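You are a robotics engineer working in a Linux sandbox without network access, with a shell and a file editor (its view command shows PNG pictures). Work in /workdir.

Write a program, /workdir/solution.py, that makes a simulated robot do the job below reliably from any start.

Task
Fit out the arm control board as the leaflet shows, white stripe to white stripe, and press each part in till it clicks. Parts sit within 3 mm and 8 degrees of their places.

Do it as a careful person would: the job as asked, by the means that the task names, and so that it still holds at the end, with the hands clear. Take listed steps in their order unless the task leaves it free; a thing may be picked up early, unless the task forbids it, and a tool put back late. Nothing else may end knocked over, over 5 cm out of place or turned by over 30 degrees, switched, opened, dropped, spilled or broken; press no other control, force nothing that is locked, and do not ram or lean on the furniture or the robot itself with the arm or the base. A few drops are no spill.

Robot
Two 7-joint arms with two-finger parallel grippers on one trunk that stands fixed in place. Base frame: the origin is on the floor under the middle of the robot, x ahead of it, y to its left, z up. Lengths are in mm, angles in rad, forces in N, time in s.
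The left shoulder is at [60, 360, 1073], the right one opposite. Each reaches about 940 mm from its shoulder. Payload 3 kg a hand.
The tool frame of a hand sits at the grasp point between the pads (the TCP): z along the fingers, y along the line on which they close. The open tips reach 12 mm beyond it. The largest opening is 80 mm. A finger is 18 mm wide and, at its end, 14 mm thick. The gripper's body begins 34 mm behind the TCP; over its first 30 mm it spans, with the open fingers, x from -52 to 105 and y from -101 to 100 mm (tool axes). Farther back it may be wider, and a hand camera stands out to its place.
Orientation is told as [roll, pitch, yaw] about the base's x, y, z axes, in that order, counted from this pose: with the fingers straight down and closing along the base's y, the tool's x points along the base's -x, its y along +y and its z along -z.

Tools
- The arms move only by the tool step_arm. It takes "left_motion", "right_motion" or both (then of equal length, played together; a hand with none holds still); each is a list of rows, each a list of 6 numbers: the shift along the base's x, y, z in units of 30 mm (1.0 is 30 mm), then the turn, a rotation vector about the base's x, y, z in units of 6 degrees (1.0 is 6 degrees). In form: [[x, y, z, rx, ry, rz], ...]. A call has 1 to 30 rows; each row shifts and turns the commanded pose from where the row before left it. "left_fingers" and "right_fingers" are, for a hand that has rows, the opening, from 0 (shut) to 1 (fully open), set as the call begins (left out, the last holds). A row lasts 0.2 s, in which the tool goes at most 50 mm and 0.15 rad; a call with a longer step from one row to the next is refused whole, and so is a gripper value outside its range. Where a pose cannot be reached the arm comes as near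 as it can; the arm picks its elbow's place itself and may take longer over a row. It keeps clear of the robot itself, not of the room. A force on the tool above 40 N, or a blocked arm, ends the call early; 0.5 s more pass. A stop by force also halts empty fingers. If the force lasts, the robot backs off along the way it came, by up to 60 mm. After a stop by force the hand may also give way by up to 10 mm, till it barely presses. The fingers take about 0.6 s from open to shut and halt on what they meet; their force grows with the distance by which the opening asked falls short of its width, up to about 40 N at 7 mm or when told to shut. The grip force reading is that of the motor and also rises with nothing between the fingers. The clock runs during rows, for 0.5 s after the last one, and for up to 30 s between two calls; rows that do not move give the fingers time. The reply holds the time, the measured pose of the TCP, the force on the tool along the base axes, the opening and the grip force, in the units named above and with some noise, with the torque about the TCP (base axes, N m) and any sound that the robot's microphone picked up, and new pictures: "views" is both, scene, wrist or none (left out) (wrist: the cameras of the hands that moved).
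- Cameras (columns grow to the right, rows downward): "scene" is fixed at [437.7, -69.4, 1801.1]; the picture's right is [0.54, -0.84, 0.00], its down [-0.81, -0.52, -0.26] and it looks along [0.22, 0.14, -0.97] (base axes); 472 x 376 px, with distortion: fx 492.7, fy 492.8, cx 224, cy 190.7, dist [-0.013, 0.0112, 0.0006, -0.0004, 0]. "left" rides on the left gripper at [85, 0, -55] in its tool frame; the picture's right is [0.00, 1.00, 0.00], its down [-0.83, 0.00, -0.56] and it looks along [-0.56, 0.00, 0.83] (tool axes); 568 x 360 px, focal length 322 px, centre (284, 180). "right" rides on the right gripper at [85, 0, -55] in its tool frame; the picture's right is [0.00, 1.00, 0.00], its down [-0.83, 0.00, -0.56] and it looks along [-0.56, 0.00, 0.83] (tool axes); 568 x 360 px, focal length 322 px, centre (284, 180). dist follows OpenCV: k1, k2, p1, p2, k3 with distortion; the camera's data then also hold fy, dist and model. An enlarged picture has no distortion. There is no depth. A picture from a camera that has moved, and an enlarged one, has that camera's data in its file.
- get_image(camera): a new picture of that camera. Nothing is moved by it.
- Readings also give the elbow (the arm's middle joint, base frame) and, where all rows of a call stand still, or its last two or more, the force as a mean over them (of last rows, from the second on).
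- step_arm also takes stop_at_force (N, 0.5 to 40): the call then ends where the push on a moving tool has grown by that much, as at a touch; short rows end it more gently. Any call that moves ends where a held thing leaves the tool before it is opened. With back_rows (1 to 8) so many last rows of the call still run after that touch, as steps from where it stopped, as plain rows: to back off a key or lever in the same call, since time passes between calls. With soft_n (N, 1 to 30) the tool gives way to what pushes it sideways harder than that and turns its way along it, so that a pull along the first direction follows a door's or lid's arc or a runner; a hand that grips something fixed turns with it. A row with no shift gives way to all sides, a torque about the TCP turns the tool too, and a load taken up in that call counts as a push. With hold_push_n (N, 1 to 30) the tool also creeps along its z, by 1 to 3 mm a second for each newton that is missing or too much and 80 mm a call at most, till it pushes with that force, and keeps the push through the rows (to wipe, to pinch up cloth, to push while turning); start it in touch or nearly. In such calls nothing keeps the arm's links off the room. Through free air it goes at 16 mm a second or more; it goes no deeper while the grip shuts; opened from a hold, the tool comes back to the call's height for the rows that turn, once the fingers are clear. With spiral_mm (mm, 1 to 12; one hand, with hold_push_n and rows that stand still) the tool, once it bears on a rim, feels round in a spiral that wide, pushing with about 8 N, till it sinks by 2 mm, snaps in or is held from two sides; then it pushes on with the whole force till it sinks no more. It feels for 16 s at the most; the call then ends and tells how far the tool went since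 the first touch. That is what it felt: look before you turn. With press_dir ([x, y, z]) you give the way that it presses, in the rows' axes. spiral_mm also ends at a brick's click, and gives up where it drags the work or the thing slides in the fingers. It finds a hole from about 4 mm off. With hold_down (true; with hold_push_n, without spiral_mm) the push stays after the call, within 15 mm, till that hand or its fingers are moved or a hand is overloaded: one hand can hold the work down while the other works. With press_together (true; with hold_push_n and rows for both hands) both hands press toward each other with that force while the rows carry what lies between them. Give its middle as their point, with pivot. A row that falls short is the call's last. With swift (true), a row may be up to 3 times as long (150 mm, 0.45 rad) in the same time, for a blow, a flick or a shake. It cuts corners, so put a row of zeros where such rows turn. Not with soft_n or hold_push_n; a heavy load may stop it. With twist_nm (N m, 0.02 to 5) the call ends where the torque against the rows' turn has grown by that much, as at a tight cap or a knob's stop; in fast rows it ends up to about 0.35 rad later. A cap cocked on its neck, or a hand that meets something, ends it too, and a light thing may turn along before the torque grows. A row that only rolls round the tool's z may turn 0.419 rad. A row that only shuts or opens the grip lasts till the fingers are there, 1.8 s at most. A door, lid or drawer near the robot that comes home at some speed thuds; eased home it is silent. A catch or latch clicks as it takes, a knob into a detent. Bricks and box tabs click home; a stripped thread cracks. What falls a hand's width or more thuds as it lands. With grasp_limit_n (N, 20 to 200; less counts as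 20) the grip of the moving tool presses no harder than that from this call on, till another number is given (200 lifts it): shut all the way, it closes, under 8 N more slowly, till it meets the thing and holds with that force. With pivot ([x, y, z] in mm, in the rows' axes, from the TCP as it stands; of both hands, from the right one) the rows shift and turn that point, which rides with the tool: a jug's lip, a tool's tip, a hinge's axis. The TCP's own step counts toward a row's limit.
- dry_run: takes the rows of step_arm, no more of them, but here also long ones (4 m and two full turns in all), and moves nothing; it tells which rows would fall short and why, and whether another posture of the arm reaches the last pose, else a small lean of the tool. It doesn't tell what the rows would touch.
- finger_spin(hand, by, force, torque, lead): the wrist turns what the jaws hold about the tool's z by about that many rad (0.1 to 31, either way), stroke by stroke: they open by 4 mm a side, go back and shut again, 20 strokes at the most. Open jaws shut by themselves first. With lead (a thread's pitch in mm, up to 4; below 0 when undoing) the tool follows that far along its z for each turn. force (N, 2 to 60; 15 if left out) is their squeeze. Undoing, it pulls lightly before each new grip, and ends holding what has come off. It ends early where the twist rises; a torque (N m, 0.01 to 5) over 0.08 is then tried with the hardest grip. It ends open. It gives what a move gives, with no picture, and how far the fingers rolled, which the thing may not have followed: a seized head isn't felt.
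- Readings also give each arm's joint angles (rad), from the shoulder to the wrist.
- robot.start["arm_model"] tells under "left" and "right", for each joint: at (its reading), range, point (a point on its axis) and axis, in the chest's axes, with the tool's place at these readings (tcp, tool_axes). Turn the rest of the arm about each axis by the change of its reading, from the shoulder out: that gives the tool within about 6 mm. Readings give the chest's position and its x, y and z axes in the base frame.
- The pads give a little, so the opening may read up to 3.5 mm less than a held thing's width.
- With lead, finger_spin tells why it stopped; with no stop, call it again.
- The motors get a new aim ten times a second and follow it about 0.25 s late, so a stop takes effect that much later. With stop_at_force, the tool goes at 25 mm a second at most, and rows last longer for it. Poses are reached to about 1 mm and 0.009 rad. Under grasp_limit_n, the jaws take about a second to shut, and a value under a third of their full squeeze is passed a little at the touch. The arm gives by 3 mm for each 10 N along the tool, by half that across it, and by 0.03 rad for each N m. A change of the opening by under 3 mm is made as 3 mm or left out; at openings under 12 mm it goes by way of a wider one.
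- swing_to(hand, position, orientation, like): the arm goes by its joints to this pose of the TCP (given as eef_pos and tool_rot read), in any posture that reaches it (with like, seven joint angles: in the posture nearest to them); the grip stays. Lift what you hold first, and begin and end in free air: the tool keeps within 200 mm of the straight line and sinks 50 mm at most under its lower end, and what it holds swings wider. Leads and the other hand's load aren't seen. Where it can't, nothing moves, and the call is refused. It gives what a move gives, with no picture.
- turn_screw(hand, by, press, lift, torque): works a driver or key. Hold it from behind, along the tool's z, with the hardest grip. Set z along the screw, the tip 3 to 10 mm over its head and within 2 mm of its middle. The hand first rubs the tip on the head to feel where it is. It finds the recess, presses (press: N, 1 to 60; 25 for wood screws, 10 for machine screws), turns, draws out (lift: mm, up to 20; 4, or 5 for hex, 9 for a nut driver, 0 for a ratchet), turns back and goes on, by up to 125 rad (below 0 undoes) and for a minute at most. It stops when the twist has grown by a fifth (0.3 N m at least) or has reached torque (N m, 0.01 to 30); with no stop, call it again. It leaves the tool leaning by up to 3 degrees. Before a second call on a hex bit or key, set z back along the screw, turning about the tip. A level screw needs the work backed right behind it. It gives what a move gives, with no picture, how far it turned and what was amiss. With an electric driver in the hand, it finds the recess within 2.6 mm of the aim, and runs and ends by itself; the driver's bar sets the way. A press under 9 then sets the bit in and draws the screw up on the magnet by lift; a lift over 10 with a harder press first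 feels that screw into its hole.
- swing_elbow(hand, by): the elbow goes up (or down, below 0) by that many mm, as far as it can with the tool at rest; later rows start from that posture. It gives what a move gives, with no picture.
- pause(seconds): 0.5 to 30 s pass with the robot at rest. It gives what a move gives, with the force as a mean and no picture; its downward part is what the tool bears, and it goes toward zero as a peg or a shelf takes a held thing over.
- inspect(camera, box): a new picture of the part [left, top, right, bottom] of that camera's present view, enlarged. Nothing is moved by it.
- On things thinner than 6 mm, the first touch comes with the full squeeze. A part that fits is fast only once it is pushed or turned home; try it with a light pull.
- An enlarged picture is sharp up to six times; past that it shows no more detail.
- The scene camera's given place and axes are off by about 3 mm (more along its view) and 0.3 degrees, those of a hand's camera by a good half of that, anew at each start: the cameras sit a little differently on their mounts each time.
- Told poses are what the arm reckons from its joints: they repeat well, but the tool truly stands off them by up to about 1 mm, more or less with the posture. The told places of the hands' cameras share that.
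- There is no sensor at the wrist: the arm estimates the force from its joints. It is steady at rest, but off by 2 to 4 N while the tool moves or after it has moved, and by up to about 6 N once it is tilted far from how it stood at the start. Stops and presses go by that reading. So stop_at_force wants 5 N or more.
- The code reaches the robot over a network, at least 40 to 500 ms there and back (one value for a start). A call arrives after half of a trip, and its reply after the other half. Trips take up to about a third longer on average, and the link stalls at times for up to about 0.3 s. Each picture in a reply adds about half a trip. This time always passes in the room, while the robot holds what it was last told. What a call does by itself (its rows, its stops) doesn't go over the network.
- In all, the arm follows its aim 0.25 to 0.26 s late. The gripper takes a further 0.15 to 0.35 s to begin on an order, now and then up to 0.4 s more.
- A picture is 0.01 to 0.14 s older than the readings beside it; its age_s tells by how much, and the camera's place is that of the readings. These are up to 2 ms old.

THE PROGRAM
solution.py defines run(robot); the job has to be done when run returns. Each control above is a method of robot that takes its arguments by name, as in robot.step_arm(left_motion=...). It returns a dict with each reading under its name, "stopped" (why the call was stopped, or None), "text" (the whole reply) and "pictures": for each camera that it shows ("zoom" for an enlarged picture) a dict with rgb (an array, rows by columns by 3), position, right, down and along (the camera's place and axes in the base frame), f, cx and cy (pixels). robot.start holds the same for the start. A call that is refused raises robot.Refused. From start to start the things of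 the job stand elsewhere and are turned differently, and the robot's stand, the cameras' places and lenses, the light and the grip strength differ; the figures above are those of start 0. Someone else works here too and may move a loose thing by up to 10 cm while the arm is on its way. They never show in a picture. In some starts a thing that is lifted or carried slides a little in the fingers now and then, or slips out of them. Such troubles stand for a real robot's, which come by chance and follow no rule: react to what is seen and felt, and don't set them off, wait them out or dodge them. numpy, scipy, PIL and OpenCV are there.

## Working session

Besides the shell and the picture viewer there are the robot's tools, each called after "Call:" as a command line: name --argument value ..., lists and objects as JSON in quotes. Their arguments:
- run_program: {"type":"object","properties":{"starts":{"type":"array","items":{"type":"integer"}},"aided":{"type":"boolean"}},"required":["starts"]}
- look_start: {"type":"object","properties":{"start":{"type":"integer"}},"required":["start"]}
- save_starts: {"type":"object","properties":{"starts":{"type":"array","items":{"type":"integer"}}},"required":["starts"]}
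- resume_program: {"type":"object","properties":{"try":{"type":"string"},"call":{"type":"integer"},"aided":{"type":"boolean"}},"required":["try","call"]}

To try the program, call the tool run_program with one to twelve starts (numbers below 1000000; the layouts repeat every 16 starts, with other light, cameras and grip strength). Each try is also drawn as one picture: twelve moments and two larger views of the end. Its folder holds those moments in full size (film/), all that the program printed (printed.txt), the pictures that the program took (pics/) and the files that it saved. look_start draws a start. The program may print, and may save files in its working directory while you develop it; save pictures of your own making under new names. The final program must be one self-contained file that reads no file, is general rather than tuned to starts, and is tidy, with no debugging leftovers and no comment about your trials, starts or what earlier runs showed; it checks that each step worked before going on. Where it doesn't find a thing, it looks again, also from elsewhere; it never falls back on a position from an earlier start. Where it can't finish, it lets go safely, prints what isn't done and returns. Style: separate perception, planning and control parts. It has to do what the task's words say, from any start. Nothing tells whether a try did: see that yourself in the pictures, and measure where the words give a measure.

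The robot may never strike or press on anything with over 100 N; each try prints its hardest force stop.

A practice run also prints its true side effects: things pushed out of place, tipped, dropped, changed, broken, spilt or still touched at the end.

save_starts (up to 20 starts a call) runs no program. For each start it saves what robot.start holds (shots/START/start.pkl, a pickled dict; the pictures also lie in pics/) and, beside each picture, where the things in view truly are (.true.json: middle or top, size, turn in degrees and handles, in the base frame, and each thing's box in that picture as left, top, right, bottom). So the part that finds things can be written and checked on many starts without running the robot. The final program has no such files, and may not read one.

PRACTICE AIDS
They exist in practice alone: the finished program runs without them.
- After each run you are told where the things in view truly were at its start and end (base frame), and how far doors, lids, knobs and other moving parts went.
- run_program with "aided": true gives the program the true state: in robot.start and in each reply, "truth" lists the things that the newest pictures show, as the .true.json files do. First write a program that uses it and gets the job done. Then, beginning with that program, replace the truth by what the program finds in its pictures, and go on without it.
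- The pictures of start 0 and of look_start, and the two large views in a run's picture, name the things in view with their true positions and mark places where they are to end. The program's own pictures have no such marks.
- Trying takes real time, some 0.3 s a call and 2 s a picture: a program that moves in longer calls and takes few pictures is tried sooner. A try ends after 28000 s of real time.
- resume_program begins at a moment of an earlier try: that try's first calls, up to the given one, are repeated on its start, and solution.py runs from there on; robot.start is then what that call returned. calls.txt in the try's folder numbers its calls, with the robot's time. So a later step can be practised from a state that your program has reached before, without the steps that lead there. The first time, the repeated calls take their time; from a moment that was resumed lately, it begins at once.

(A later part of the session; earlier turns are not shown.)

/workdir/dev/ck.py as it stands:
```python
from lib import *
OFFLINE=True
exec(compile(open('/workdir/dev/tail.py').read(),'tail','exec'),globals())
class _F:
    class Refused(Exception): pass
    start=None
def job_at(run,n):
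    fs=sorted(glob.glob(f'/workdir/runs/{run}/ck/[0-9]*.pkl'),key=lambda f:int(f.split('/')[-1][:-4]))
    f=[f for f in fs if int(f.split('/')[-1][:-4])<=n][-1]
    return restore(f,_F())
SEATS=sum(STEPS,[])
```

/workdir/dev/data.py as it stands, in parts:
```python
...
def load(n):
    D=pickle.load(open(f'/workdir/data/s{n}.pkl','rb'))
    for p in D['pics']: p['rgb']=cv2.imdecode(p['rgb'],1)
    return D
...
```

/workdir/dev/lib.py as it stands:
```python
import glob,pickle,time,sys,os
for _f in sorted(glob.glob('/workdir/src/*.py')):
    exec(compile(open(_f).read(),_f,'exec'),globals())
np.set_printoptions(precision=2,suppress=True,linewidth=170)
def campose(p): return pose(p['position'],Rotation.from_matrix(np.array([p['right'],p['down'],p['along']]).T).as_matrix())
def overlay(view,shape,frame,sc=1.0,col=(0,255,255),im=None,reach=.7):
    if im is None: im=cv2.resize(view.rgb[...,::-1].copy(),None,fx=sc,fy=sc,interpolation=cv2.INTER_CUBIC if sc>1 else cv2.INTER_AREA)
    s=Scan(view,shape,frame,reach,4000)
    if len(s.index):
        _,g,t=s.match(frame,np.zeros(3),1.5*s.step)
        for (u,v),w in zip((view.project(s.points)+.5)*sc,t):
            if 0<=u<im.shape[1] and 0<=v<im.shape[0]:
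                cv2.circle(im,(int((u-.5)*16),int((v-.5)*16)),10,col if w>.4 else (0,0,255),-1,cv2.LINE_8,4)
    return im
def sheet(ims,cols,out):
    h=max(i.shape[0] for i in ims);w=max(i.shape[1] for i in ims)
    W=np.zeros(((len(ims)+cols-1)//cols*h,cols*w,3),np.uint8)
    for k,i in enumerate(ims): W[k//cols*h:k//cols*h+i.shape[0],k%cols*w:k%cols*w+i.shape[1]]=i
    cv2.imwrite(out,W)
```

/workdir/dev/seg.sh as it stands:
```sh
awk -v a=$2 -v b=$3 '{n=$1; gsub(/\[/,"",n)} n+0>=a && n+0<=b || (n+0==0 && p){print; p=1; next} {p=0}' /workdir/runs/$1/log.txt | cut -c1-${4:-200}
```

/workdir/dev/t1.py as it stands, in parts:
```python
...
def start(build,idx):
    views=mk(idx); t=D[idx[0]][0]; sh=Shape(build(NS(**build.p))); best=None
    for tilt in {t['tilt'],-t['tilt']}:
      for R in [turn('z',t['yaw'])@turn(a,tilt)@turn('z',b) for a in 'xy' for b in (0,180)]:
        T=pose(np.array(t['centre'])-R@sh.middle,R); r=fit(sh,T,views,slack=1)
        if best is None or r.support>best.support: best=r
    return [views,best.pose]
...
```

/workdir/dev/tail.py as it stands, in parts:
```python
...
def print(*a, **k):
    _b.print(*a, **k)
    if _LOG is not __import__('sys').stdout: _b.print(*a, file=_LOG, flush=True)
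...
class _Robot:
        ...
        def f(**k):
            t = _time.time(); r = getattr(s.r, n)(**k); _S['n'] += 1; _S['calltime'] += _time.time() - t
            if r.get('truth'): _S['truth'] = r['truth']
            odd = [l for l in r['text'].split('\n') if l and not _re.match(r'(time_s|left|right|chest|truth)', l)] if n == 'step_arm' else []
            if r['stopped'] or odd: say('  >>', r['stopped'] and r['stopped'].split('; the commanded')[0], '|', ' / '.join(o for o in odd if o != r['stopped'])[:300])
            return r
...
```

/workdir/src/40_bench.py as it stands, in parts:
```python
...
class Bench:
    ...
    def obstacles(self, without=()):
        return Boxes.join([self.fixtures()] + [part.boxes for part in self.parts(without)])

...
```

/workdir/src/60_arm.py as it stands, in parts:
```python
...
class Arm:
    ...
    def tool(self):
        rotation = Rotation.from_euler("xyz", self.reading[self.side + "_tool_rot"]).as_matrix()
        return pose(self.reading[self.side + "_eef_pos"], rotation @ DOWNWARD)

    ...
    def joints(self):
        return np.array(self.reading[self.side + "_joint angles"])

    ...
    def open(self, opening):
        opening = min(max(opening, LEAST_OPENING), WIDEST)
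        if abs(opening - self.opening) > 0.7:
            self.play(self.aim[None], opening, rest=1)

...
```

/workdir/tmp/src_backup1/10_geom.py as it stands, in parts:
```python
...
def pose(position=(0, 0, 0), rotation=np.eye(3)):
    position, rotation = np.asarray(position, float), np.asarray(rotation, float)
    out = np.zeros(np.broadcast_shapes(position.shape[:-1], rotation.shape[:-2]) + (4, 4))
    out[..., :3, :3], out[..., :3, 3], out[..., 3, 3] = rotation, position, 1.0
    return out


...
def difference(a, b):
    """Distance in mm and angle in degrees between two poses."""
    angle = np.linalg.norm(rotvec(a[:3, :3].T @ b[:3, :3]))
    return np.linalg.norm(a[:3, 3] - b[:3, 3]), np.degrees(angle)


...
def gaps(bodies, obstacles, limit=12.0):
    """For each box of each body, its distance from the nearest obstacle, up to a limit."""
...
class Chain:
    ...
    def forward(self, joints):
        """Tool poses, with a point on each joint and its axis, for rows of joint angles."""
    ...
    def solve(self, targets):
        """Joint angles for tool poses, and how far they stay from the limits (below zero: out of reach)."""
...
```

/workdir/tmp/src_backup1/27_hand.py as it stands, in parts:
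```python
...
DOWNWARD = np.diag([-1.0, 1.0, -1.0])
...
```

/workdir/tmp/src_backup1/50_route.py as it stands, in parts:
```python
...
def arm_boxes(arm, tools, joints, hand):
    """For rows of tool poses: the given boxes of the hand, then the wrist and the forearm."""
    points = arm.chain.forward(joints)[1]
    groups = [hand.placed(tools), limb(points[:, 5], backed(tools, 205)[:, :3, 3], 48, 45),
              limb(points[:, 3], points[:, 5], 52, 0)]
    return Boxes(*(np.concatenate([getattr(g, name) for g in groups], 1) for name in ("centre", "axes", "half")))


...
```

```bash
cd /workdir; chmod +x dev/seg.sh; dev/seg.sh 018_start20 266 320 220 | uniq | head -40; cat > dev/a1.py <<'E'
from ck import *
for run,n in (('018_start20',316),('018_start23',518),('018_start24',395),('018_start18',704)):
    job=job_at(run,n); L,R=job.arms; B=job.bench
    print(run,[ (a.side,a.tool[:3,3],a.joints,a.held and a.held.kind.name) for a in job.arms])
    for a in job.arms:
        s,r=a.chain.solve(a.tool[None]); print('  solve',s[0],r,'aim',difference(a.aim,a.tool))
        print('  gaps',gaps(arm_boxes(a,a.tool[None],a.joints[None],a.boxes),a.obstacles(),30))
E
cd dev; OPENBLAS_NUM_THREADS=1 python a1.py
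```

```text
[266 521s] inspect 2 motor plug [528.1 186.9 760.5] sc 3297 sup 0.70 like 0.78 riv 0.69  | true motor pl [ 0.1 -0.1 -0.5] tilt 89/90
[266 525s] PICK left motor plug [528.1 186.9 760.5] cost 2.29  area 33.64 lean 1.21
[269 531s] confirm 1 motor plug [528.7 185.7 760.8] sc 1698 sup 0.71 like 0.80 riv 0.00 moved [ 0.6 -1.2  0.3] 1deg | true motor pl [ 0.7 -1.3 -0.2] tilt 90/90
[271 534s] approach left 0.25 [ 0.1 -1.6  0.6] [0.  0.5 1.  1.5 2. ]
[272 536s] closed 20.90 width 22.00 [ 0.1 -1.7  0.6]
[274 540s] examine 1 motor plug [528.8 185.3 807.8] sc 1209 sup 0.65 like 0.60 riv 0.00 moved [ 0.3 -0.   0. ] 1deg | true motor pl [-0.2 -1.7 -0.2] tilt 90/90
[274 541s] PASS left 1.10 [534.6  -4.6 872.5]
[275 544s]   >> stopped in row 5 (left hand): the held thing left the tool | 
motor plug at (54, -42) on the board: the arm was stopped on its way
[283 553s] spot 0.65 [528.2  42.1 751.5]
[287 561s] inspect 2 motor plug [529.   41.9 752.7] sc 2571 sup 0.79 like 0.82 riv 0.99  | true motor pl [ 0.  -0.1 -0.3] tilt 90/90
[289 568s] inspect 3 motor plug [528.7  41.7 752.9] sc 3763 sup 0.76 like 0.82 riv 0.99  | true motor pl [-0.3 -0.3 -0.1] tilt 90/90
[291 576s] inspect 4 motor plug [528.7  41.5 753.1] sc 5382 sup 0.74 like 0.79 riv 0.94  | true motor pl [-0.3 -0.5  0.1] tilt 90/90
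motor plug at (54, -42) on the board: the motor plug slipped from the fingers
[291 582s] PICK left motor plug [528.7  41.5 753.1] cost 2.33  area 40.31 lean 15.10
[294 590s] confirm 1 motor plug [528.7  43.2 753.5] sc 1218 sup 0.74 like 0.89 riv 0.00 moved [-0.   1.7  0.4] 1deg | true motor pl [-0.3  1.2  0.5] tilt 89/90
[298 594s] approach left 0.73 [ 0.3 -0.6  0.3] [0.  0.5 1.  1.5 2. ]
[299 595s] closed 9.30 width 10.00 [-0.2 -1.5  1.1]
[301 600s] examine 1 motor plug [528.7  44.5 799.7] sc 607 sup 0.59 like 0.66 riv 0.00 moved [ 0.7  0.3 -0.1] 2deg | true motor pl [-0.3  1.5  0.7] tilt 89/90
[301 601s] PASS left 1.21 [614.6  -4.5 872.5]
[306 617s] examine 2 motor plug [614.1  -9.7 877.5] sc 957 sup 0.65 like 0.57 riv 0.83 moved [-0.1 -1.3  1.1] 1deg | true motor pl [-0.9 -1.7  2.5] tilt 53/54
[306 617s] takes 255 [0.8] [85.] planned 0.96 72.31
[313 629s] take left 0.45 closed 9.00 width 10.00 [-0.8  1.6  0.9] [-2.3 -1.1  1.2]
[315 632s] INSERT right motor plug at (54, -42) on the board
motor plug at (54, -42) on the board: there was no way to the socket
[317 642s] INSERT right motor plug at (54, -42) on the board
motor plug at (54, -42) on the board: there was no way to the socket
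[317 643s] INSERT right motor plug at (54, -42) on the board
motor plug at (54, -42) on the board: there was no way to the socket
[317 644s] PUT DOWN right
motor plug at (54, -42) on the board: there was no place to lay the part
[317 645s] PUT DOWN right
motor plug at (54, -42) on the board: there was no place to lay the part
[317 647s] PUT DOWN right
motor plug at (54, -42) on the board: there was no place to lay the part
[317 648s] PUT DOWN right
motor plug at (54, -42) on the board: there was no place to lay the part
[317 649s] PUT DOWN right
motor plug at (54, -42) on the board: there was no place to lay the part
[317 651s] PUT DOWN right
[0 0s] restored /workdir/runs/018_start20/ck/315.pkl
018_start20 [('left', array([592.7,  16.8, 915.6]), array([-0.4,  0.7,  1. ,  2.1, -1.4,  0.4,  0.2]), None), ('right', array([614.8, -21.9, 884.6]), array([ 2.4, -1.4, -1.9,  2. , -0.2,  0.5,  1.2]), 'motor plug')]
  solve [ 0.5  0.4  0.1  2.3  0.   0.  -0.8] [0.6] aim (np.float64(0.819892589957773), np.float64(0.21256853062923867))
  gaps [[26.7 26.7 28.1 28.1 30.  30.  30.  30.  30.  18.8 30.  30.  30.  30.  30.  30. ]]
  solve [0.2 0.6 0.2 1.9 1.4 1.1 0.3] [1.1] aim (np.float64(0.4448461687622655), np.float64(0.2446620194042987))
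  gaps [[28.9 29.  26.7 26.8 30.  30.  30.  30.  30.  30.  18.8 30.  30.  30.  26.7 30.  30.  30. ]]
[0 0s] restored /workdir/runs/018_start23/ck/518.pkl
018_start23 [('left', array([ 349.4,  499.9, 1029.5]), array([-0.8, -0.7,  0.3,  2.8,  0.2,  1. , -0.7]), None), ('right', array([ 602.7,    2.2, 1051.5]), array([ 2.7, -0.5, -2.1,  2.3,  0. , -0.6, -1.2]), 'purple stepper driver')]
  solve [-0.5 -0.7  0.1  2.8  0.   1.  -0.5] [0.2] aim (np.float64(0.7874007874012013), np.float64(0.162056923403532))
  gaps [[30. 30. 30. 30. 30. 30. 30. 30. 30. 30. 30. 30. 30. 30. 30. 30.]]
  solve [ 0.6  0.2  0.   2.   2.5  0.3 -3.3] [0.3] aim (np.float64(0.0), np.float64(0.0))
  gaps [[30. 30. 30. 30. 30. 30. 30. 30. 30. 30. 30. 30. 30. 30. 30. 30. 30. 30. 30. 30. 30. 30.]]
[0 1s] restored /workdir/runs/018_start24/ck/390.pkl
018_start24 [('left', array([ 350. ,  499.2, 1029.6]), array([-2.6,  1.1,  2.2,  2.7, -0.8,  1.4,  0.2]), None), ('right', array([473.9,  -5.5, 963.9]), array([ 2.9, -0.4, -1.8,  2.4,  1.3, -0.6, -2.7]), 'purple stepper driver')]
  solve [-0.5 -0.7  0.1  2.8  0.   1.  -0.5] [0.2] aim (np.float64(0.8944271909999667), np.float64(0.28078432632220524))
  gaps [[30. 30. 30. 30. 30. 30. 30. 30. 30. 30. 30. 30. 30. 30. 30. 30.]]
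  solve [ 0.8  0.1  0.   2.6  0.6 -0.3 -1.7] [0.3] aim (np.float64(0.0), np.float64(0.0))
  gaps [[30. 30. 30. 30. 30. 30. 30. 30. 30. 30. 30. 30. 30. 30. 30. 30. 30. 30. 30. 30. 30. 30.]]
[0 1s] restored /workdir/runs/018_start18/ck/704.pkl
018_start18 [('left', array([513.6,  58.2, 900.2]), array([ 2.9, -0.6, -2. ,  2.3,  1.4, -0.6, -0.6]), None), ('right', array([ 349.4, -500.1, 1029.7]), array([ 0.2, -0.8, -0.6,  2.8, -0.5,  1.1, -0. ]), None)]
  solve [ 0.5  0.2  0.2  2.6  0.3 -0.2  0.6] [0.4] aim (np.float64(0.0), np.float64(0.0))
  gaps [[30. 30. 30. 30. 30. 30. 30. 30. 30. 30. 30. 30. 30. 30. 30. 30.]]
  solve [-0.5 -0.7  0.1  2.8  0.   1.  -0.5] [0.2] aim (np.float64(0.6782329983125218), np.float64(0.25623448146556793))
  gaps [[30. 30. 30. 30. 30. 30. 30. 30. 30. 30. 30. 30. 30. 30. 30. 30.]]
```

```bash
cd /workdir; cat > dev/a1.py <<'E'
from ck import *
import io,contextlib
np.set_printoptions(precision=1,suppress=True,linewidth=200)
job=job_at('018_start20',316); 
for a in job.arms:
    c=a.chain; print(a.side,'low',c.low,'high',c.high); 
    T,p,ax=c.forward(np.zeros((1,7))); print(p[0],ax[0],T[0])
for run in ('018_start20','018_start24','018_start18'):
  print(run)
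  for n in sorted(int(f.split('/')[-1][:-4]) for f in glob.glob(f'/workdir/runs/{run}/ck/[0-9]*.pkl'))[-14:]:
    _LOG=io.StringIO()
    job=job_at(run,n)
    print(n,*[f"{a.side[0]} {a.tool[:3,3].round()} {a.joints} el {np.array(a.reading[a.side+'_elbow']).round()}" for a in job.arms])
E
cd dev; OPENBLAS_NUM_THREADS=1 python a1.py
```

```text
[0 0s] restored /workdir/runs/018_start20/ck/315.pkl
left low [-2.9 -1.7 -2.9  0.1 -2.9 -0.6 -3.6] high [2.9 1.7 2.9 3.  2.9 3.1 2.1]
[[  59.9  360.  1073. ]
 [  59.9  360.  1073. ]
 [  59.9  360.  1389. ]
 [ 142.4  360.1 1389. ]
 [  60.   360.  1773. ]
 [  60.   360.  1773. ]
 [ -28.1  360.  1880. ]] [[ 0.  0. -1.]
 [-0.  1.  0.]
 [-0.  0. -1.]
 [-0.  1. -0.]
 [-0. -0. -1.]
 [-0.  1. -0.]
 [-0.  0. -1.]] [[   1.   -0.    0.  -28.]
 [   0.    1.   -0.  360.]
 [  -0.    0.    1. 1980.]
 [   0.    0.    0.    1.]]
right low [-2.9 -1.7 -2.9  0.1 -2.9 -0.6 -3.6] high [2.9 1.7 2.9 3.  2.9 3.1 2.1]
[[  60.1 -360.  1073. ]
 [  60.1 -360.  1073. ]
 [  60.1 -360.  1389. ]
 [ 142.6 -360.  1389. ]
 [  60.1 -359.9 1773.1]
 [  60.1 -359.9 1773.1]
 [ -28.  -360.  1880. ]] [[ 0.  0.  1.]
 [-0.  1.  0.]
 [-0.  0.  1.]
 [-0.  1. -0.]
 [-0.  0.  1.]
 [-0.  1. -0.]
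 [-0.  0.  1.]] [[   1.    -0.    -0.   -28. ]
 [   0.     1.     0.  -360.1]
 [   0.    -0.     1.  1980. ]
 [   0.     0.     0.     1. ]]
018_start20
[0 0s] restored /workdir/runs/018_start20/ck/162.pkl
162 l [780. 119. 802.] [ 0.3  1.  -0.   1.1  0.   1.   0. ] el [ 357.  259. 1162.] r [ 351. -500. 1031.] [ 0.1 -0.8 -0.6  2.8 -0.5  1.1 -0.1] el [-109. -431. 1343.]
[0 1s] restored /workdir/runs/018_start20/ck/176.pkl
176 l [625.  44. 890.] [-0.1  0.7  0.5  1.9  1.2  1.   0.4] el [ 319.  358. 1273.] r [606. -15. 890.] [ 0.4  0.5  0.2  2.2  0.2 -0.  -1. ] el [ 246. -261. 1322.]
[0 1s] restored /workdir/runs/018_start20/ck/197.pkl
197 l [ 351.  500. 1030.] [-0.5 -0.7  0.1  2.8  0.1  1.  -0.5] el [ -52.  282. 1370.] r [695.  24. 835.] [ 0.8  0.9 -0.3  1.3  0.3  1.   0.4] el [ 292. -169. 1201.]
[0 1s] restored /workdir/runs/018_start20/ck/206.pkl
206 l [741. 271. 805.] [-0.1  0.8  0.3  1.7 -0.7  0.7  1.6] el [ 338.  364. 1245.] r [ 349. -499. 1031.] [ 0.1 -0.8 -0.6  2.8 -0.4  1.1 -0.1] el [-112. -428. 1342.]
[0 1s] restored /workdir/runs/018_start20/ck/220.pkl
220 l [558.  40. 887.] [-0.9  1.5  1.2  2.   0.2  0.8 -1.3] el [ 326.  550. 1079.] r [544. -17. 888.] [ 2.7 -0.9 -2.1  1.9 -0.   1.  -2.3] el [ 332. -415. 1245.]
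[0 1s] restored /workdir/runs/018_start20/ck/247.pkl
247 l [680.  74. 852.] [-0.7  1.3  1.1  1.8  0.2  0.5  0.7] el [ 347.  506. 1128.] r [698. -17. 838.] [ 2.8 -1.4 -1.8  1.4 -1.4  1.4 -0.5] el [ 385. -375. 1098.]
[0 1s] restored /workdir/runs/018_start20/ck/258.pkl
258 l [718. 108. 816.] [-0.3  0.9  0.7  1.7 -1.3  0.6 -0.8] el [ 353.  395. 1214.] r [ 349. -500. 1031.] [ 0.7 -1.3 -1.   2.7 -0.9  1.5  0.3] el [-119. -599. 1205.]
[0 1s] restored /workdir/runs/018_start20/ck/266.pkl
266 l [497.  92. 838.] [ 0.2  0.7  0.7  2.  -1.4  1.7 -1.1] el [ 301.  251. 1265.] r [ 349. -500. 1031.] [ 0.7 -1.3 -1.   2.7 -0.9  1.5  0.3] el [-119. -599. 1205.]
[0 2s] restored /workdir/runs/018_start20/ck/274.pkl
274 l [529. 193. 817.] [-0.6  0.6  0.9  2.3 -0.8  0.6 -0.7] el [ 271.  436. 1311.] r [ 349. -500. 1031.] [ 0.7 -1.3 -1.   2.7 -0.9  1.5  0.3] el [-119. -599. 1205.]
[0 2s] restored /workdir/runs/018_start20/ck/275.pkl
275 l [535. 105. 842.] [-0.6  0.9  1.1  1.9 -0.5  1.2 -1.1] el [ 335.  444. 1229.] r [ 349. -500. 1031.] [ 0.7 -1.3 -1.   2.7 -0.9  1.5  0.3] el [-119. -599. 1205.]
[0 2s] restored /workdir/runs/018_start20/ck/291.pkl
291 l [598.  47. 858.] [-0.1  1.1  0.9  1.3 -0.7  1.7 -1. ] el [ 369.  315. 1170.] r [ 349. -500. 1031.] [ 0.7 -1.3 -1.   2.7 -0.9  1.5  0.3] el [-120. -598. 1206.]
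[0 2s] restored /workdir/runs/018_start20/ck/301.pkl
301 l [533.  36. 808.] [-0.6  1.2  1.2  2.1 -1.5  0.8 -2.7] el [ 348.  481. 1170.] r [ 349. -500. 1031.] [ 0.7 -1.3 -1.   2.7 -0.9  1.5  0.3] el [-120. -598. 1206.]
[0 2s] restored /workdir/runs/018_start20/ck/315.pkl
315 l [593.  17. 916.] [-0.4  0.7  1.   2.1 -1.4  0.4  0.2] el [ 296.  398. 1296.] r [615. -22. 885.] [ 2.4 -1.4 -1.9  2.  -0.2  0.5  1.2] el [ 340. -526. 1094.]
[0 2s] restored /workdir/runs/018_start20/ck/317.pkl
317 l [ 350.  500. 1031.] [-0.7 -0.7  0.2  2.8  0.2  1.  -0.6] el [ -36.  253. 1366.] r [669. -47. 971.] [ 2.9 -0.8 -2.   1.8  1.5 -0.6 -0.2] el [ 323. -359. 1267.]
018_start24
[0 3s] restored /workdir/runs/018_start24/ck/251.pkl
251 l [ 350.  499. 1030.] [-0.4 -0.7 -0.1  2.8 -0.1  1.  -0.4] el [ -70.  317. 1370.] r [589. -19. 819.] [ 1.6  1.1 -1.1  2.   1.3  0.7 -0.1] el [ 116.  -61. 1192.]
[0 3s] restored /workdir/runs/018_start24/ck/259.pkl
259 l [ 349.  499. 1030.] [-0.4 -0.7 -0.1  2.8 -0.1  1.  -0.4] el [ -70.  317. 1370.] r [545. 153. 839.] [ 0.8  1.3 -0.6  0.9  1.4  1.9  1.5] el [ 313. -155. 1096.]
[0 3s] restored /workdir/runs/018_start24/ck/270.pkl
270 l [444. 190. 816.] [-0.   0.2  0.4  2.7 -0.3  0.3  0.7] el [ 204.  334. 1365.] r [ 350. -500. 1030.] [ 0.3 -0.9 -0.7  2.8 -0.6  1.2  0.1] el [-121. -481. 1317.]
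[0 3s] restored /workdir/runs/018_start24/ck/281.pkl
281 l [527.  21. 916.] [-0.6  0.7  1.1  2.1 -0.1  0.7 -0.8] el [ 288.  414. 1301.] r [519. -25. 876.] [ 2.4 -1.  -2.   2.2  0.7  0.6 -0.3] el [ 322. -485. 1223.]
[0 3s] restored /workdir/runs/018_start24/ck/305.pkl
305 l [565.  72. 839.] [-0.5  0.7  0.8  2.2  1.8  0.7 -0.1] el [ 311.  417. 1274.] r [598. -18. 834.] [ 2.8 -1.1 -2.   1.8 -1.2  1.1 -0.4] el [ 361. -403. 1191.]
[0 3s] restored /workdir/runs/018_start24/ck/315.pkl
315 l [348.  14. 801.] [ 0.2  0.4  0.6  2.5 -0.7  0.4 -1.9] el [ 232.  286. 1341.] r [ 351. -499. 1031.] [ 0.5 -1.1 -0.9  2.7 -0.8  1.3  0.2] el [-126. -545. 1268.]
[0 3s] restored /workdir/runs/018_start24/ck/323.pkl
323 l [413. 110. 844.] [ 0.3  0.3  0.6  2.5 -1.3  1.2 -1.4] el [ 205.  263. 1349.] r [ 351. -499. 1031.] [ 0.5 -1.1 -0.9  2.7 -0.8  1.3  0.2] el [-126. -544. 1268.]
[0 4s] restored /workdir/runs/018_start24/ck/334.pkl
334 l [444. 193. 815.] [-0.1  0.2  0.4  2.7 -0.3  0.3 -0.2] el [ 204.  335. 1365.] r [ 351. -499. 1031.] [ 0.5 -1.1 -0.9  2.7 -0.8  1.3  0.2] el [-126. -544. 1269.]
[0 4s] restored /workdir/runs/018_start24/ck/344.pkl
344 l [527.  45. 888.] [-0.8  1.   1.2  2.2  0.5  0.6 -1.7] el [ 314.  517. 1207.] r [521. -15. 889.] [ 2.4 -1.3 -1.8  2.1 -1.   1.  -1.9] el [ 342. -511. 1138.]
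[0 4s] restored /workdir/runs/018_start24/ck/360.pkl
360 l [565.  33. 839.] [-0.9  1.6  1.3  2.3  0.5 -0.2  0.6] el [ 325.  549. 1044.] r [598. -58. 836.] [ 2.6 -1.1 -1.9  1.9 -1.2  1.1 -0.4] el [ 357. -448. 1177.]
[0 4s] restored /workdir/runs/018_start24/ck/370.pkl
370 l [ 380. -117.  801.] [ 0.4  0.6  0.5  2.1 -0.4  0.6  1.5] el [ 266.  225. 1288.] r [ 350. -499. 1030.] [ 0.6 -1.2 -0.9  2.7 -0.8  1.4  0.3] el [-125. -567. 1245.]
[0 4s] restored /workdir/runs/018_start24/ck/381.pkl
381 l [527.  20. 914.] [-0.7  0.9  1.2  2.1 -0.4  0.8 -0.6] el [ 312.  459. 1255.] r [517. -24. 881.] [ 2.2 -1.4 -1.9  2.2 -0.2  0.5  0.3] el [ 318. -557. 1107.]
[0 4s] restored /workdir/runs/018_start24/ck/383.pkl
383 l [ 350.  499. 1030.] [-2.6  1.1  2.2  2.7 -0.8  1.4  0.2] el [-127.  551. 1261.] r [538.  12. 902.] [ 2.9 -0.7 -2.1  2.4  0.4 -0.6 -1.4] el [ 314. -359. 1279.]
[0 4s] restored /workdir/runs/018_start24/ck/390.pkl
390 l [ 350.  499. 1030.] [-2.6  1.1  2.2  2.7 -0.8  1.4  0.2] el [-126.  551. 1261.] r [474.  -6. 964.] [ 2.9 -0.4 -1.8  2.4  1.3 -0.6 -2.7] el [ 233. -328. 1348.]
018_start18
[0 4s] restored /workdir/runs/018_start18/ck/540.pkl
540 l [ 349.  500. 1030.] [-2.6  1.1  2.2  2.7 -0.8  1.4  0.2] el [-128.  550. 1261.] r [607.  32. 831.] [ 1.   0.8 -0.5  1.7  0.5  0.8  0.3] el [ 232. -147. 1252.]
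[0 5s] restored /workdir/runs/018_start18/ck/550.pkl
550 l [503. 325. 802.] [-1.3  1.   1.3  2.4 -1.4  1.  -0.4] el [ 217.  599. 1230.] r [ 350. -500. 1030.] [ 0.2 -0.8 -0.6  2.8 -0.5  1.1 -0. ] el [-115. -449. 1334.]
[0 5s] restored /workdir/runs/018_start18/ck/560.pkl
560 l [496.  36. 914.] [-0.9  1.2  1.4  2.2 -0.9  0.9 -0.3] el [ 320.  535. 1166.] r [486.  -9. 882.] [ 1.1  0.5 -0.7  2.2  1.7  1.4 -0.7] el [ 210. -198. 1314.]
[0 5s] restored /workdir/runs/018_start18/ck/582.pkl
582 l [514.  10. 837.] [-1.5 -0.7  2.3  2.3 -2.2  0.7  0.3] el [  96.  107. 1277.] r [612.  -9. 824.] [ 1.2  0.8 -0.7  1.8  0.7  0.8 -3. ] el [ 215. -130. 1246.]
[0 5s] restored /workdir/runs/018_start18/ck/607.pkl
607 l [513.  11. 838.] [-0.1  0.7  0.8  2.4 -2.5  1.3 -0.3] el [ 306.  313. 1282.] r [612.  -8. 814.] [ 1.4  1.1 -1.   1.7  1.1  1.  -3.1] el [ 173.  -75. 1184.]
[0 5s] restored /workdir/runs/018_start18/ck/613.pkl
613 l [ 350.  500. 1030.] [ 0.1 -0.8 -0.6  2.8 -0.5  1.1 -0.1] el [-111.  430. 1342.] r [613.  -8. 828.] [ 1.4  1.1 -1.1  1.7  1.1  1.1 -3.1] el [ 173.  -77. 1192.]
[0 5s] restored /workdir/runs/018_start18/ck/631.pkl
631 l [ 350.  500. 1030.] [ 0.1 -0.8 -0.6  2.8 -0.5  1.1 -0.1] el [-111.  430. 1342.] r [613.  -8. 837.] [ 1.4  1.  -1.1  1.7  1.   1.1 -3.1] el [ 172.  -80. 1198.]
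[0 5s] restored /workdir/runs/018_start18/ck/640.pkl
640 l [ 350.  500. 1030.] [ 0.1 -0.8 -0.6  2.8 -0.5  1.1 -0.1] el [-111.  430. 1343.] r [715. -20. 805.] [ 1.2  1.4 -1.2  1.3  1.3  1.3 -0.5] el [ 254.  -98. 1100.]
[0 5s] restored /workdir/runs/018_start18/ck/650.pkl
650 l [479.  27. 873.] [ 2.2 -1.4 -1.9  2.4  2.1  0.4 -2.8] el [ 305.  574. 1093.] r [504. -36. 878.] [ 0.9  0.9 -0.8  2.   1.8  2.1 -0.2] el [ 278. -169. 1225.]
[0 5s] restored /workdir/runs/018_start18/ck/673.pkl
673 l [557. 114. 831.] [ 2.6 -0.8 -2.1  2.1 -1.   0.8  1.1] el [ 312.  439. 1264.] r [ 350. -500. 1031.] [ 1.6  1.1 -2.2  2.7  0.8  1.4 -1.2] el [ 106.  -88. 1248.]
[0 5s] restored /workdir/runs/018_start18/ck/684.pkl
684 l [ 349.  500. 1030.] [ 0.6 -1.1 -0.9  2.7 -0.8  1.4  0.2] el [-128.  556. 1254.] r [466. -64. 806.] [ 0.8  0.4 -0.1  2.4  0.1  0.4 -3.3] el [ 206. -233. 1336.]
[0 5s] restored /workdir/runs/018_start18/ck/701.pkl
701 l [539. 158. 844.] [ 2.  -1.3 -2.   2.4 -0.   0.4  0.7] el [ 251.  618. 1135.] r [551.  67. 824.] [ 1.2  0.7 -0.5  1.8  0.5  0.8 -1.2] el [ 196. -130. 1260.]
[0 5s] restored /workdir/runs/018_start18/ck/704.pkl
704 l [514.  58. 900.] [ 2.9 -0.6 -2.   2.3  1.4 -0.6 -0.6] el [ 282.  346. 1312.] r [ 349. -500. 1030.] [ 0.2 -0.8 -0.6  2.8 -0.5  1.1 -0. ] el [-115. -440. 1337.]
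[0 6s] restored /workdir/runs/018_start18/ck/705.pkl
705 l [ 515.   23. 1050.] [ 2.8 -0.4 -2.1  1.8  2.8 -0.6 -2.4] el [ 230.  340. 1351.] r [ 349. -500. 1030.] [ 0.2 -0.8 -0.6  2.8 -0.5  1.1 -0. ] el [-115. -440. 1337.]
```

View /workdir/runs/018_start20/film.png

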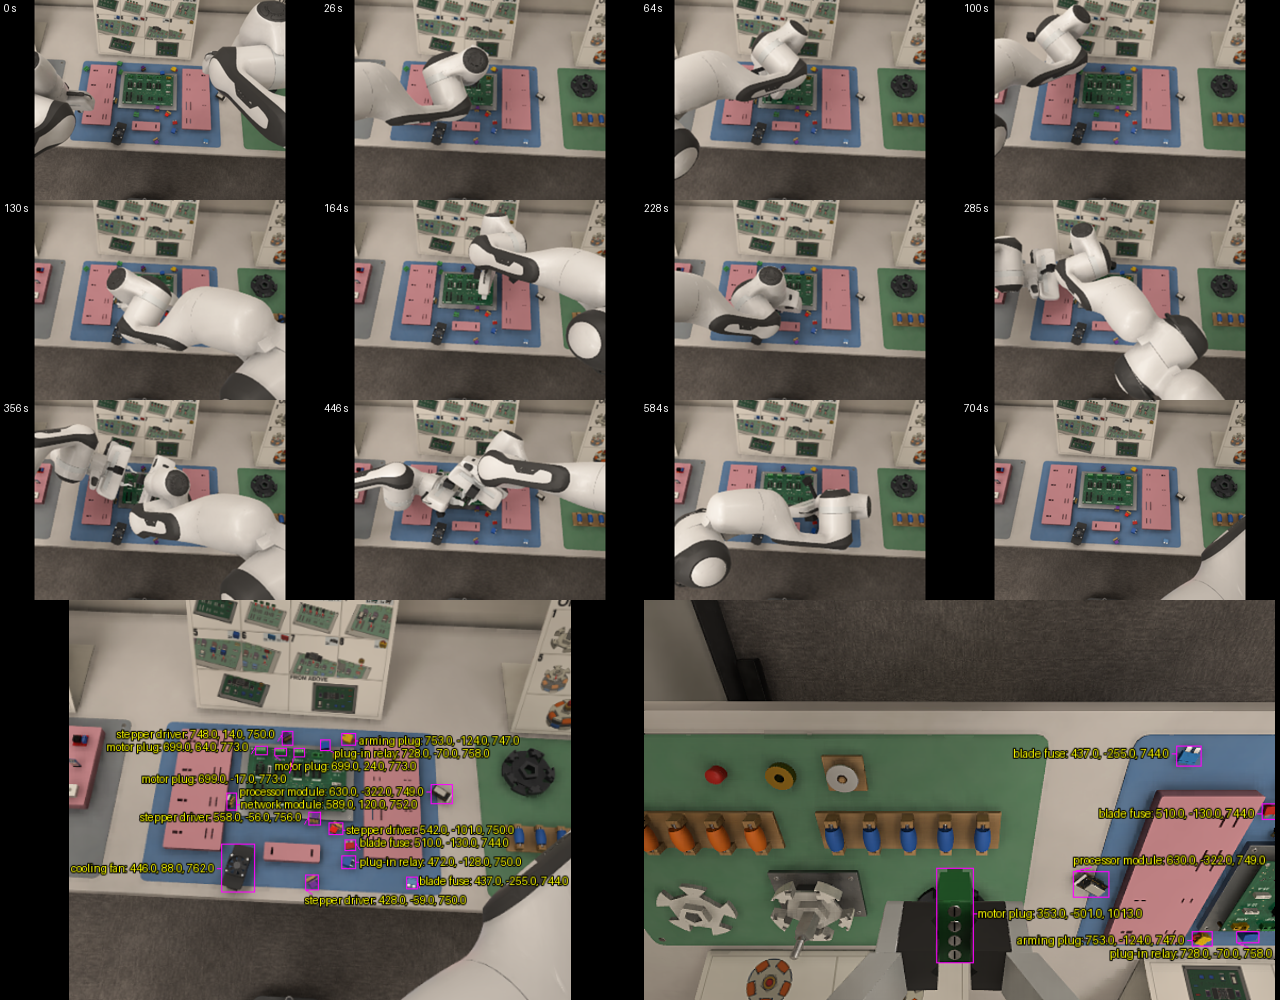

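```bash
cd /workdir; cat dev/x1.py; cat > dev/a1.py <<'E'
from ck import *
job=job_at('018_start20',316); L,R=job.arms
for p in ((350,500,1030),(450,600,1000),(480,640,1000),(430,720,1000),(520,640,1000),(500,680,980),(550,560,1000),(400,760,1000),(480,700,1000)):
    j,r=L.chain.solve(pose(p,DOWNWARD)[None]); print(p,j[0],r, L.chain.forward(j)[1][0,3])
import pickle
for f in sorted(glob.glob('/workdir/shots/*/start.pkl'))[:20]:
    s=pickle.load(open(f,'rb')); print(f.split('/')[-2],s['left_eef_pos'],s['left_joint angles'],s['right_eef_pos'],s['right_joint angles'],s['chest position'])
E
cd dev; OPENBLAS_NUM_THREADS=1 python a1.py
```

```text
def _press(self, arm, seat, home):
    goal = home @ inverse(arm.held.pose); f0 = arm.force; a0 = arm.aim
    for k in range(1, 24):
        arm.play(shifted(a0, -UP * k)[None], rest=2)
        say('   push', k, (arm.tool - goal)[:3, 3], arm.force - f0, f'{arm.opening:.1f}')
        if (arm.force - f0)[2] > 30 or arm.reading['stopped']: break
    arm.play(shifted(arm.tool, 0*UP)[None], rest=2)
    arm.held = None; arm.open(arm.opening + 6); arm.move(backed(arm.aim, 45), 8)
    self.bench.fitted.append(Part(seat.kind, home)); v = arm.picture(home[:3, 3], 70)
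    say([t for t in _S['truth'] if np.linalg.norm(t['centre'] - home[:3, 3]) < 20])
    if len(self.bench.fitted) >= 2: raise SystemExit
    return True
Handler.press = _press
[0 0s] restored /workdir/runs/018_start20/ck/315.pkl
(350, 500, 1030) [-0.5 -0.7  0.1  2.8  0.   1.  -0.5] [0.2] [ -56.4  289.6 1370. ]
(450, 600, 1000) [-0.6 -0.2  0.1  2.5  0.   0.9 -0.6] [0.6] [  84.9  371.  1398.5]
(480, 640, 1000) [-0.7 -0.   0.1  2.3  0.   0.9 -0.6] [0.7] [ 118.8  398.4 1391.9]
(430, 720, 1000) [-0.8 -0.   0.1  2.3  0.   0.9 -0.8] [0.8] [ 117.6  416.1 1389.5]
(520, 640, 1000) [-0.6  0.1  0.1  2.2 -0.   0.9 -0.5] [0.8] [ 144.6  413.  1383.9]
(500, 680, 980) [-0.7  0.1  0.1  2.2 -0.   0.8 -0.6] [0.8] [ 150.6  428.4 1379.2]
(550, 560, 1000) [-0.5  0.   0.1  2.2 -0.   0.9 -0.4] [0.8] [ 144.7  395.5 1386.4]
(400, 760, 1000) [-0.9  0.   0.1  2.2 -0.   0.9 -0.9] [0.8] [ 116.7  427.4 1387.5]
(480, 700, 1000) [-0.7  0.1  0.1  2.2 -0.   0.9 -0.7] [0.8] [ 138.   424.8 1383.4]
0 [401.5, 401.9, 1011.9] [-0.168, -0.569, 0.047, 2.784, 0.031, 0.927, -0.147] [408.0, -42.1, 1068.0] [0.637, -0.223, 0.098, 2.328, 0.024, 1.035, 0.719] [-0.0, -0.2, 1072.9]
1 [541.5, 300.3, 1019.6] [0.063, -0.122, 0.059, 2.353, 0.009, 0.911, 0.115] [664.1, -178.6, 1056.2] [0.204, 0.264, 0.096, 1.761, -0.028, 1.119, 0.307] [0.2, 0.0, 1073.1]
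10 [455.0, 392.3, 998.3] [-0.129, -0.361, 0.049, 2.655, 0.023, 0.845, -0.101] [564.7, -3.0, 1044.1] [0.531, 0.234, 0.091, 1.834, -0.023, 1.075, 0.63] [0.1, 0.1, 1073.1]
11 [514.9, 254.3, 1042.1] [0.124, -0.206, 0.101, 2.381, 0.026, 0.967, 0.209] [497.1, -292.6, 1011.1] [0.073, -0.239, 0.079, 2.501, 0.024, 0.878, 0.134] [0.0, 0.0, 1073.1]
12 [669.9, 156.5, 1015.0] [0.237, 0.337, 0.096, 1.765, -0.037, 1.042, 0.346] [506.9, -256.4, 1046.8] [0.099, -0.239, 0.124, 2.4, 0.035, 0.979, 0.199] [0.0, -0.0, 1073.0]
13 [491.8, 246.6, 1082.5] [0.126, -0.314, 0.122, 2.377, 0.044, 1.077, 0.223] [589.8, -131.7, 1034.8] [0.312, 0.12, 0.098, 2.012, -0.014, 1.009, 0.417] [-0.1, 0.1, 1072.9]
14 [564.8, 206.1, 1083.2] [0.213, -0.068, 0.082, 2.117, 0.005, 1.093, 0.293] [521.5, -327.5, 1093.2] [0.0, -0.272, 0.066, 2.311, 0.021, 1.103, 0.054] [0.1, 0.2, 1073.1]
15 [579.4, 287.0, 986.7] [0.093, 0.037, 0.047, 2.257, -0.002, 0.848, 0.143] [546.8, -173.4, 1050.9] [0.284, -0.058, 0.082, 2.19, 0.003, 1.009, 0.36] [0.1, 0.1, 1073.0]
2 [452.5, 355.3, 1040.0] [0.026, -0.438, -0.014, 2.604, -0.007, 0.977, 0.017] [405.9, -59.4, 1070.3] [0.545, -0.269, 0.162, 2.365, 0.051, 1.042, 0.674] [0.0, 0.1, 1073.1]
3 [499.0, 270.1, 1027.6] [0.103, -0.244, 0.098, 2.459, 0.03, 0.925, 0.18] [557.7, -120.6, 1034.4] [0.368, 0.051, 0.082, 2.103, -0.005, 0.986, 0.452] [-0.2, 0.1, 1073.1]
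4 [598.7, 255.4, 1014.7] [0.105, 0.066, 0.089, 2.14, -0.007, 0.937, 0.199] [555.4, -216.2, 1067.7] [0.188, -0.091, 0.093, 2.183, 0.01, 1.047, 0.276] [0.1, 0.0, 1073.1]
5 [493.1, 330.3, 1088.1] [-0.019, -0.358, 0.08, 2.403, 0.031, 1.094, 0.044] [536.5, -173.0, 1017.6] [0.295, -0.044, 0.077, 2.267, 0.003, 0.918, 0.37] [0.2, -0.1, 1072.9]
6 [600.0, 349.6, 1066.0] [0.021, -0.017, -0.002, 2.105, 0.0, 1.054, 0.019] [572.6, -129.8, 1016.9] [0.328, 0.099, 0.094, 2.091, -0.012, 0.951, 0.429] [-0.2, 0.0, 1072.9]
7 [470.7, 263.4, 1017.9] [0.108, -0.314, 0.122, 2.553, 0.049, 0.899, 0.194] [531.9, -222.5, 1094.5] [0.188, -0.185, 0.091, 2.217, 0.017, 1.112, 0.271] [-0.0, 0.0, 1073.0]
8 [605.9, 232.3, 1014.2] [0.14, 0.099, 0.093, 2.096, -0.01, 0.946, 0.239] [533.2, -132.5, 1079.0] [0.363, -0.073, 0.084, 2.133, 0.007, 1.082, 0.442] [-0.1, 0.1, 1073.1]
9 [535.9, 160.3, 1022.1] [0.305, -0.038, 0.091, 2.246, 0.003, 0.932, 0.394] [595.8, -275.8, 1001.7] [0.079, 0.065, 0.077, 2.178, -0.007, 0.899, 0.161] [-0.0, 0.0, 1072.8]
```

```bash
cd /workdir; dev/seg.sh 018_start18 560 631 200 | head -70
```

```text
[560 987s] INSERT right purple stepper driver at (14, -42) on the board
[566 1007s] examine 2 purple ste [609.1  -6.5 810.9] sc 2490 sup 0.63 like 0.77 riv 0.00 moved [0.1 0.3 1.2] 1deg | true stepper  [ 0.1 -0.5  0.9] tilt 1/0
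[566 1007s] hover off [ 0.2  0.8 27.7] 0.75
[571 1014s] examine 2 purple ste [608.5  -7.8 782.7] sc 2143 sup 0.67 like 0.78 riv 0.00 moved [-0.3  0.1 -0.4] 1deg | true stepper  [-0.5 -0.8  0.7] tilt 1/1
[571 1014s] hover off [-0.1 -0.1 -0.6] 0.80
[576 1020s]    push [ 0.2 -0.2  3.2] [1.7 1.1 0. ] 12.0
[577 1021s]    push [ 0.2 -0.2  3.2] [1.8 1.2 0. ] 12.0
[578 1023s]    push [ 0.2 -0.2  3.2] [1.7 1.4 0. ] 12.0
[579 1024s]    push [ 0.2 -0.2  3.2] [1.7 1.2 0. ] 12.0
[580 1025s]    push [ 0.2 -0.2  3.2] [1.7 1.1 0.1] 12.0
[581 1026s]    eased [-0.5 -0.5  4.7] [1.9 3.1 0.7]
purple stepper driver at (14, -42) on the board: the part did not click
[582 1028s] INSERT right purple stepper driver at (14, -42) on the board
[588 1042s] examine 2 purple ste [609.   -7.9 810.4] sc 2443 sup 0.62 like 0.78 riv 0.00 moved [ 0.2 -0.3  0. ] 1deg | true stepper  [ 0.  -0.9  0.4] tilt 1/0
[588 1042s] hover off [ 0.1 -0.4 27.1] 0.57
[596 1050s] examine 2 purple ste [608.9  -7.5 782.9] sc 2013 sup 0.64 like 0.77 riv 0.00 moved [0.1 0.2 0. ] 0deg | true stepper  [-0.1 -0.5  0.9] tilt 0/0
[596 1050s] hover off [ 0.2  0.1 -0.3] 0.34
[601 1057s]    push [ 0.4 -0.   1.2] [-1.  -0.6  3.8] 12.0
[602 1059s]    push [0.6 0.3 1.1] [-0.8 -1.4 11.3] 12.0
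[603 1060s]    push [0.6 0.3 1.1] [-2.1 -1.1 13.3] 12.0
[604 1062s]    push [0.6 0.3 1.1] [-2.1 -1.2 13.3] 12.0
[605 1063s]    push [0.6 0.3 1.1] [-2.  -1.3 13.2] 12.0
[606 1064s]    eased [0.7 0.3 1. ] [-4.7 -2.5 14.3]
purple stepper driver at (14, -42) on the board: the part did not click
[607 1066s] INSERT right purple stepper driver at (14, -42) on the board
[612 1079s] examine 1 purple ste [608.4  -7.5 808. ] sc 1145 sup 0.64 like 0.77 riv 0.87 moved [-0.7  0.2 -2.4] 0deg | true stepper  [-0.6 -0.5  0. ] tilt 0/0
[613 1080s] INSERT right purple stepper driver at (14, -42) on the board
[615 1082s] examine 1 purple ste [609.3  -7.1 810.4] sc 1212 sup 0.66 like 0.80 riv 0.00 moved [ 0.  -0.2 -0. ] 0deg | true stepper  [-0.7 -0.1  0.4] tilt 0/0
[615 1082s] hover off [ 0.7  0.4 27.1] 0.47
[620 1087s] examine 1 purple ste [608.6  -7.1 783.1] sc 1236 sup 0.68 like 0.78 riv 0.00 moved [ 0.1  0.3 -0. ] 1deg | true stepper  [-0.4 -0.1  0.1] tilt 0/0
[620 1087s] hover off [-0.2  0.3 -0.1] 0.33
[625 1092s]    push [-0.   0.5  0.6] [-0.2 -1.4  3. ] 11.8
[626 1094s]    push [0.2 0.5 0.4] [-5.3 -1.7 13.2] 11.8
[627 1095s]   >> None | heard: snap
[627 1095s]    push [-0.2 -0.  -0.6] [-5.  -3.1 20.9] 11.8
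[628 1097s]    eased [-0.3 -0.  -0.6] [ 0.6 -0.3  0.1]
[631 1101s] seated 1 purple ste [608.9  -7.5 774.3] sc 1502 sup 0.73 like 0.79 riv 0.00 moved [ 0.2 -0.   0. ] 0deg | true stepper  [-0.1 -0.5  0.3] tilt 0/0
[631 1104s] PICK right processor module [719.7 -16.3 750.4] cost 3.60  area 18.09 lean 0.16
```

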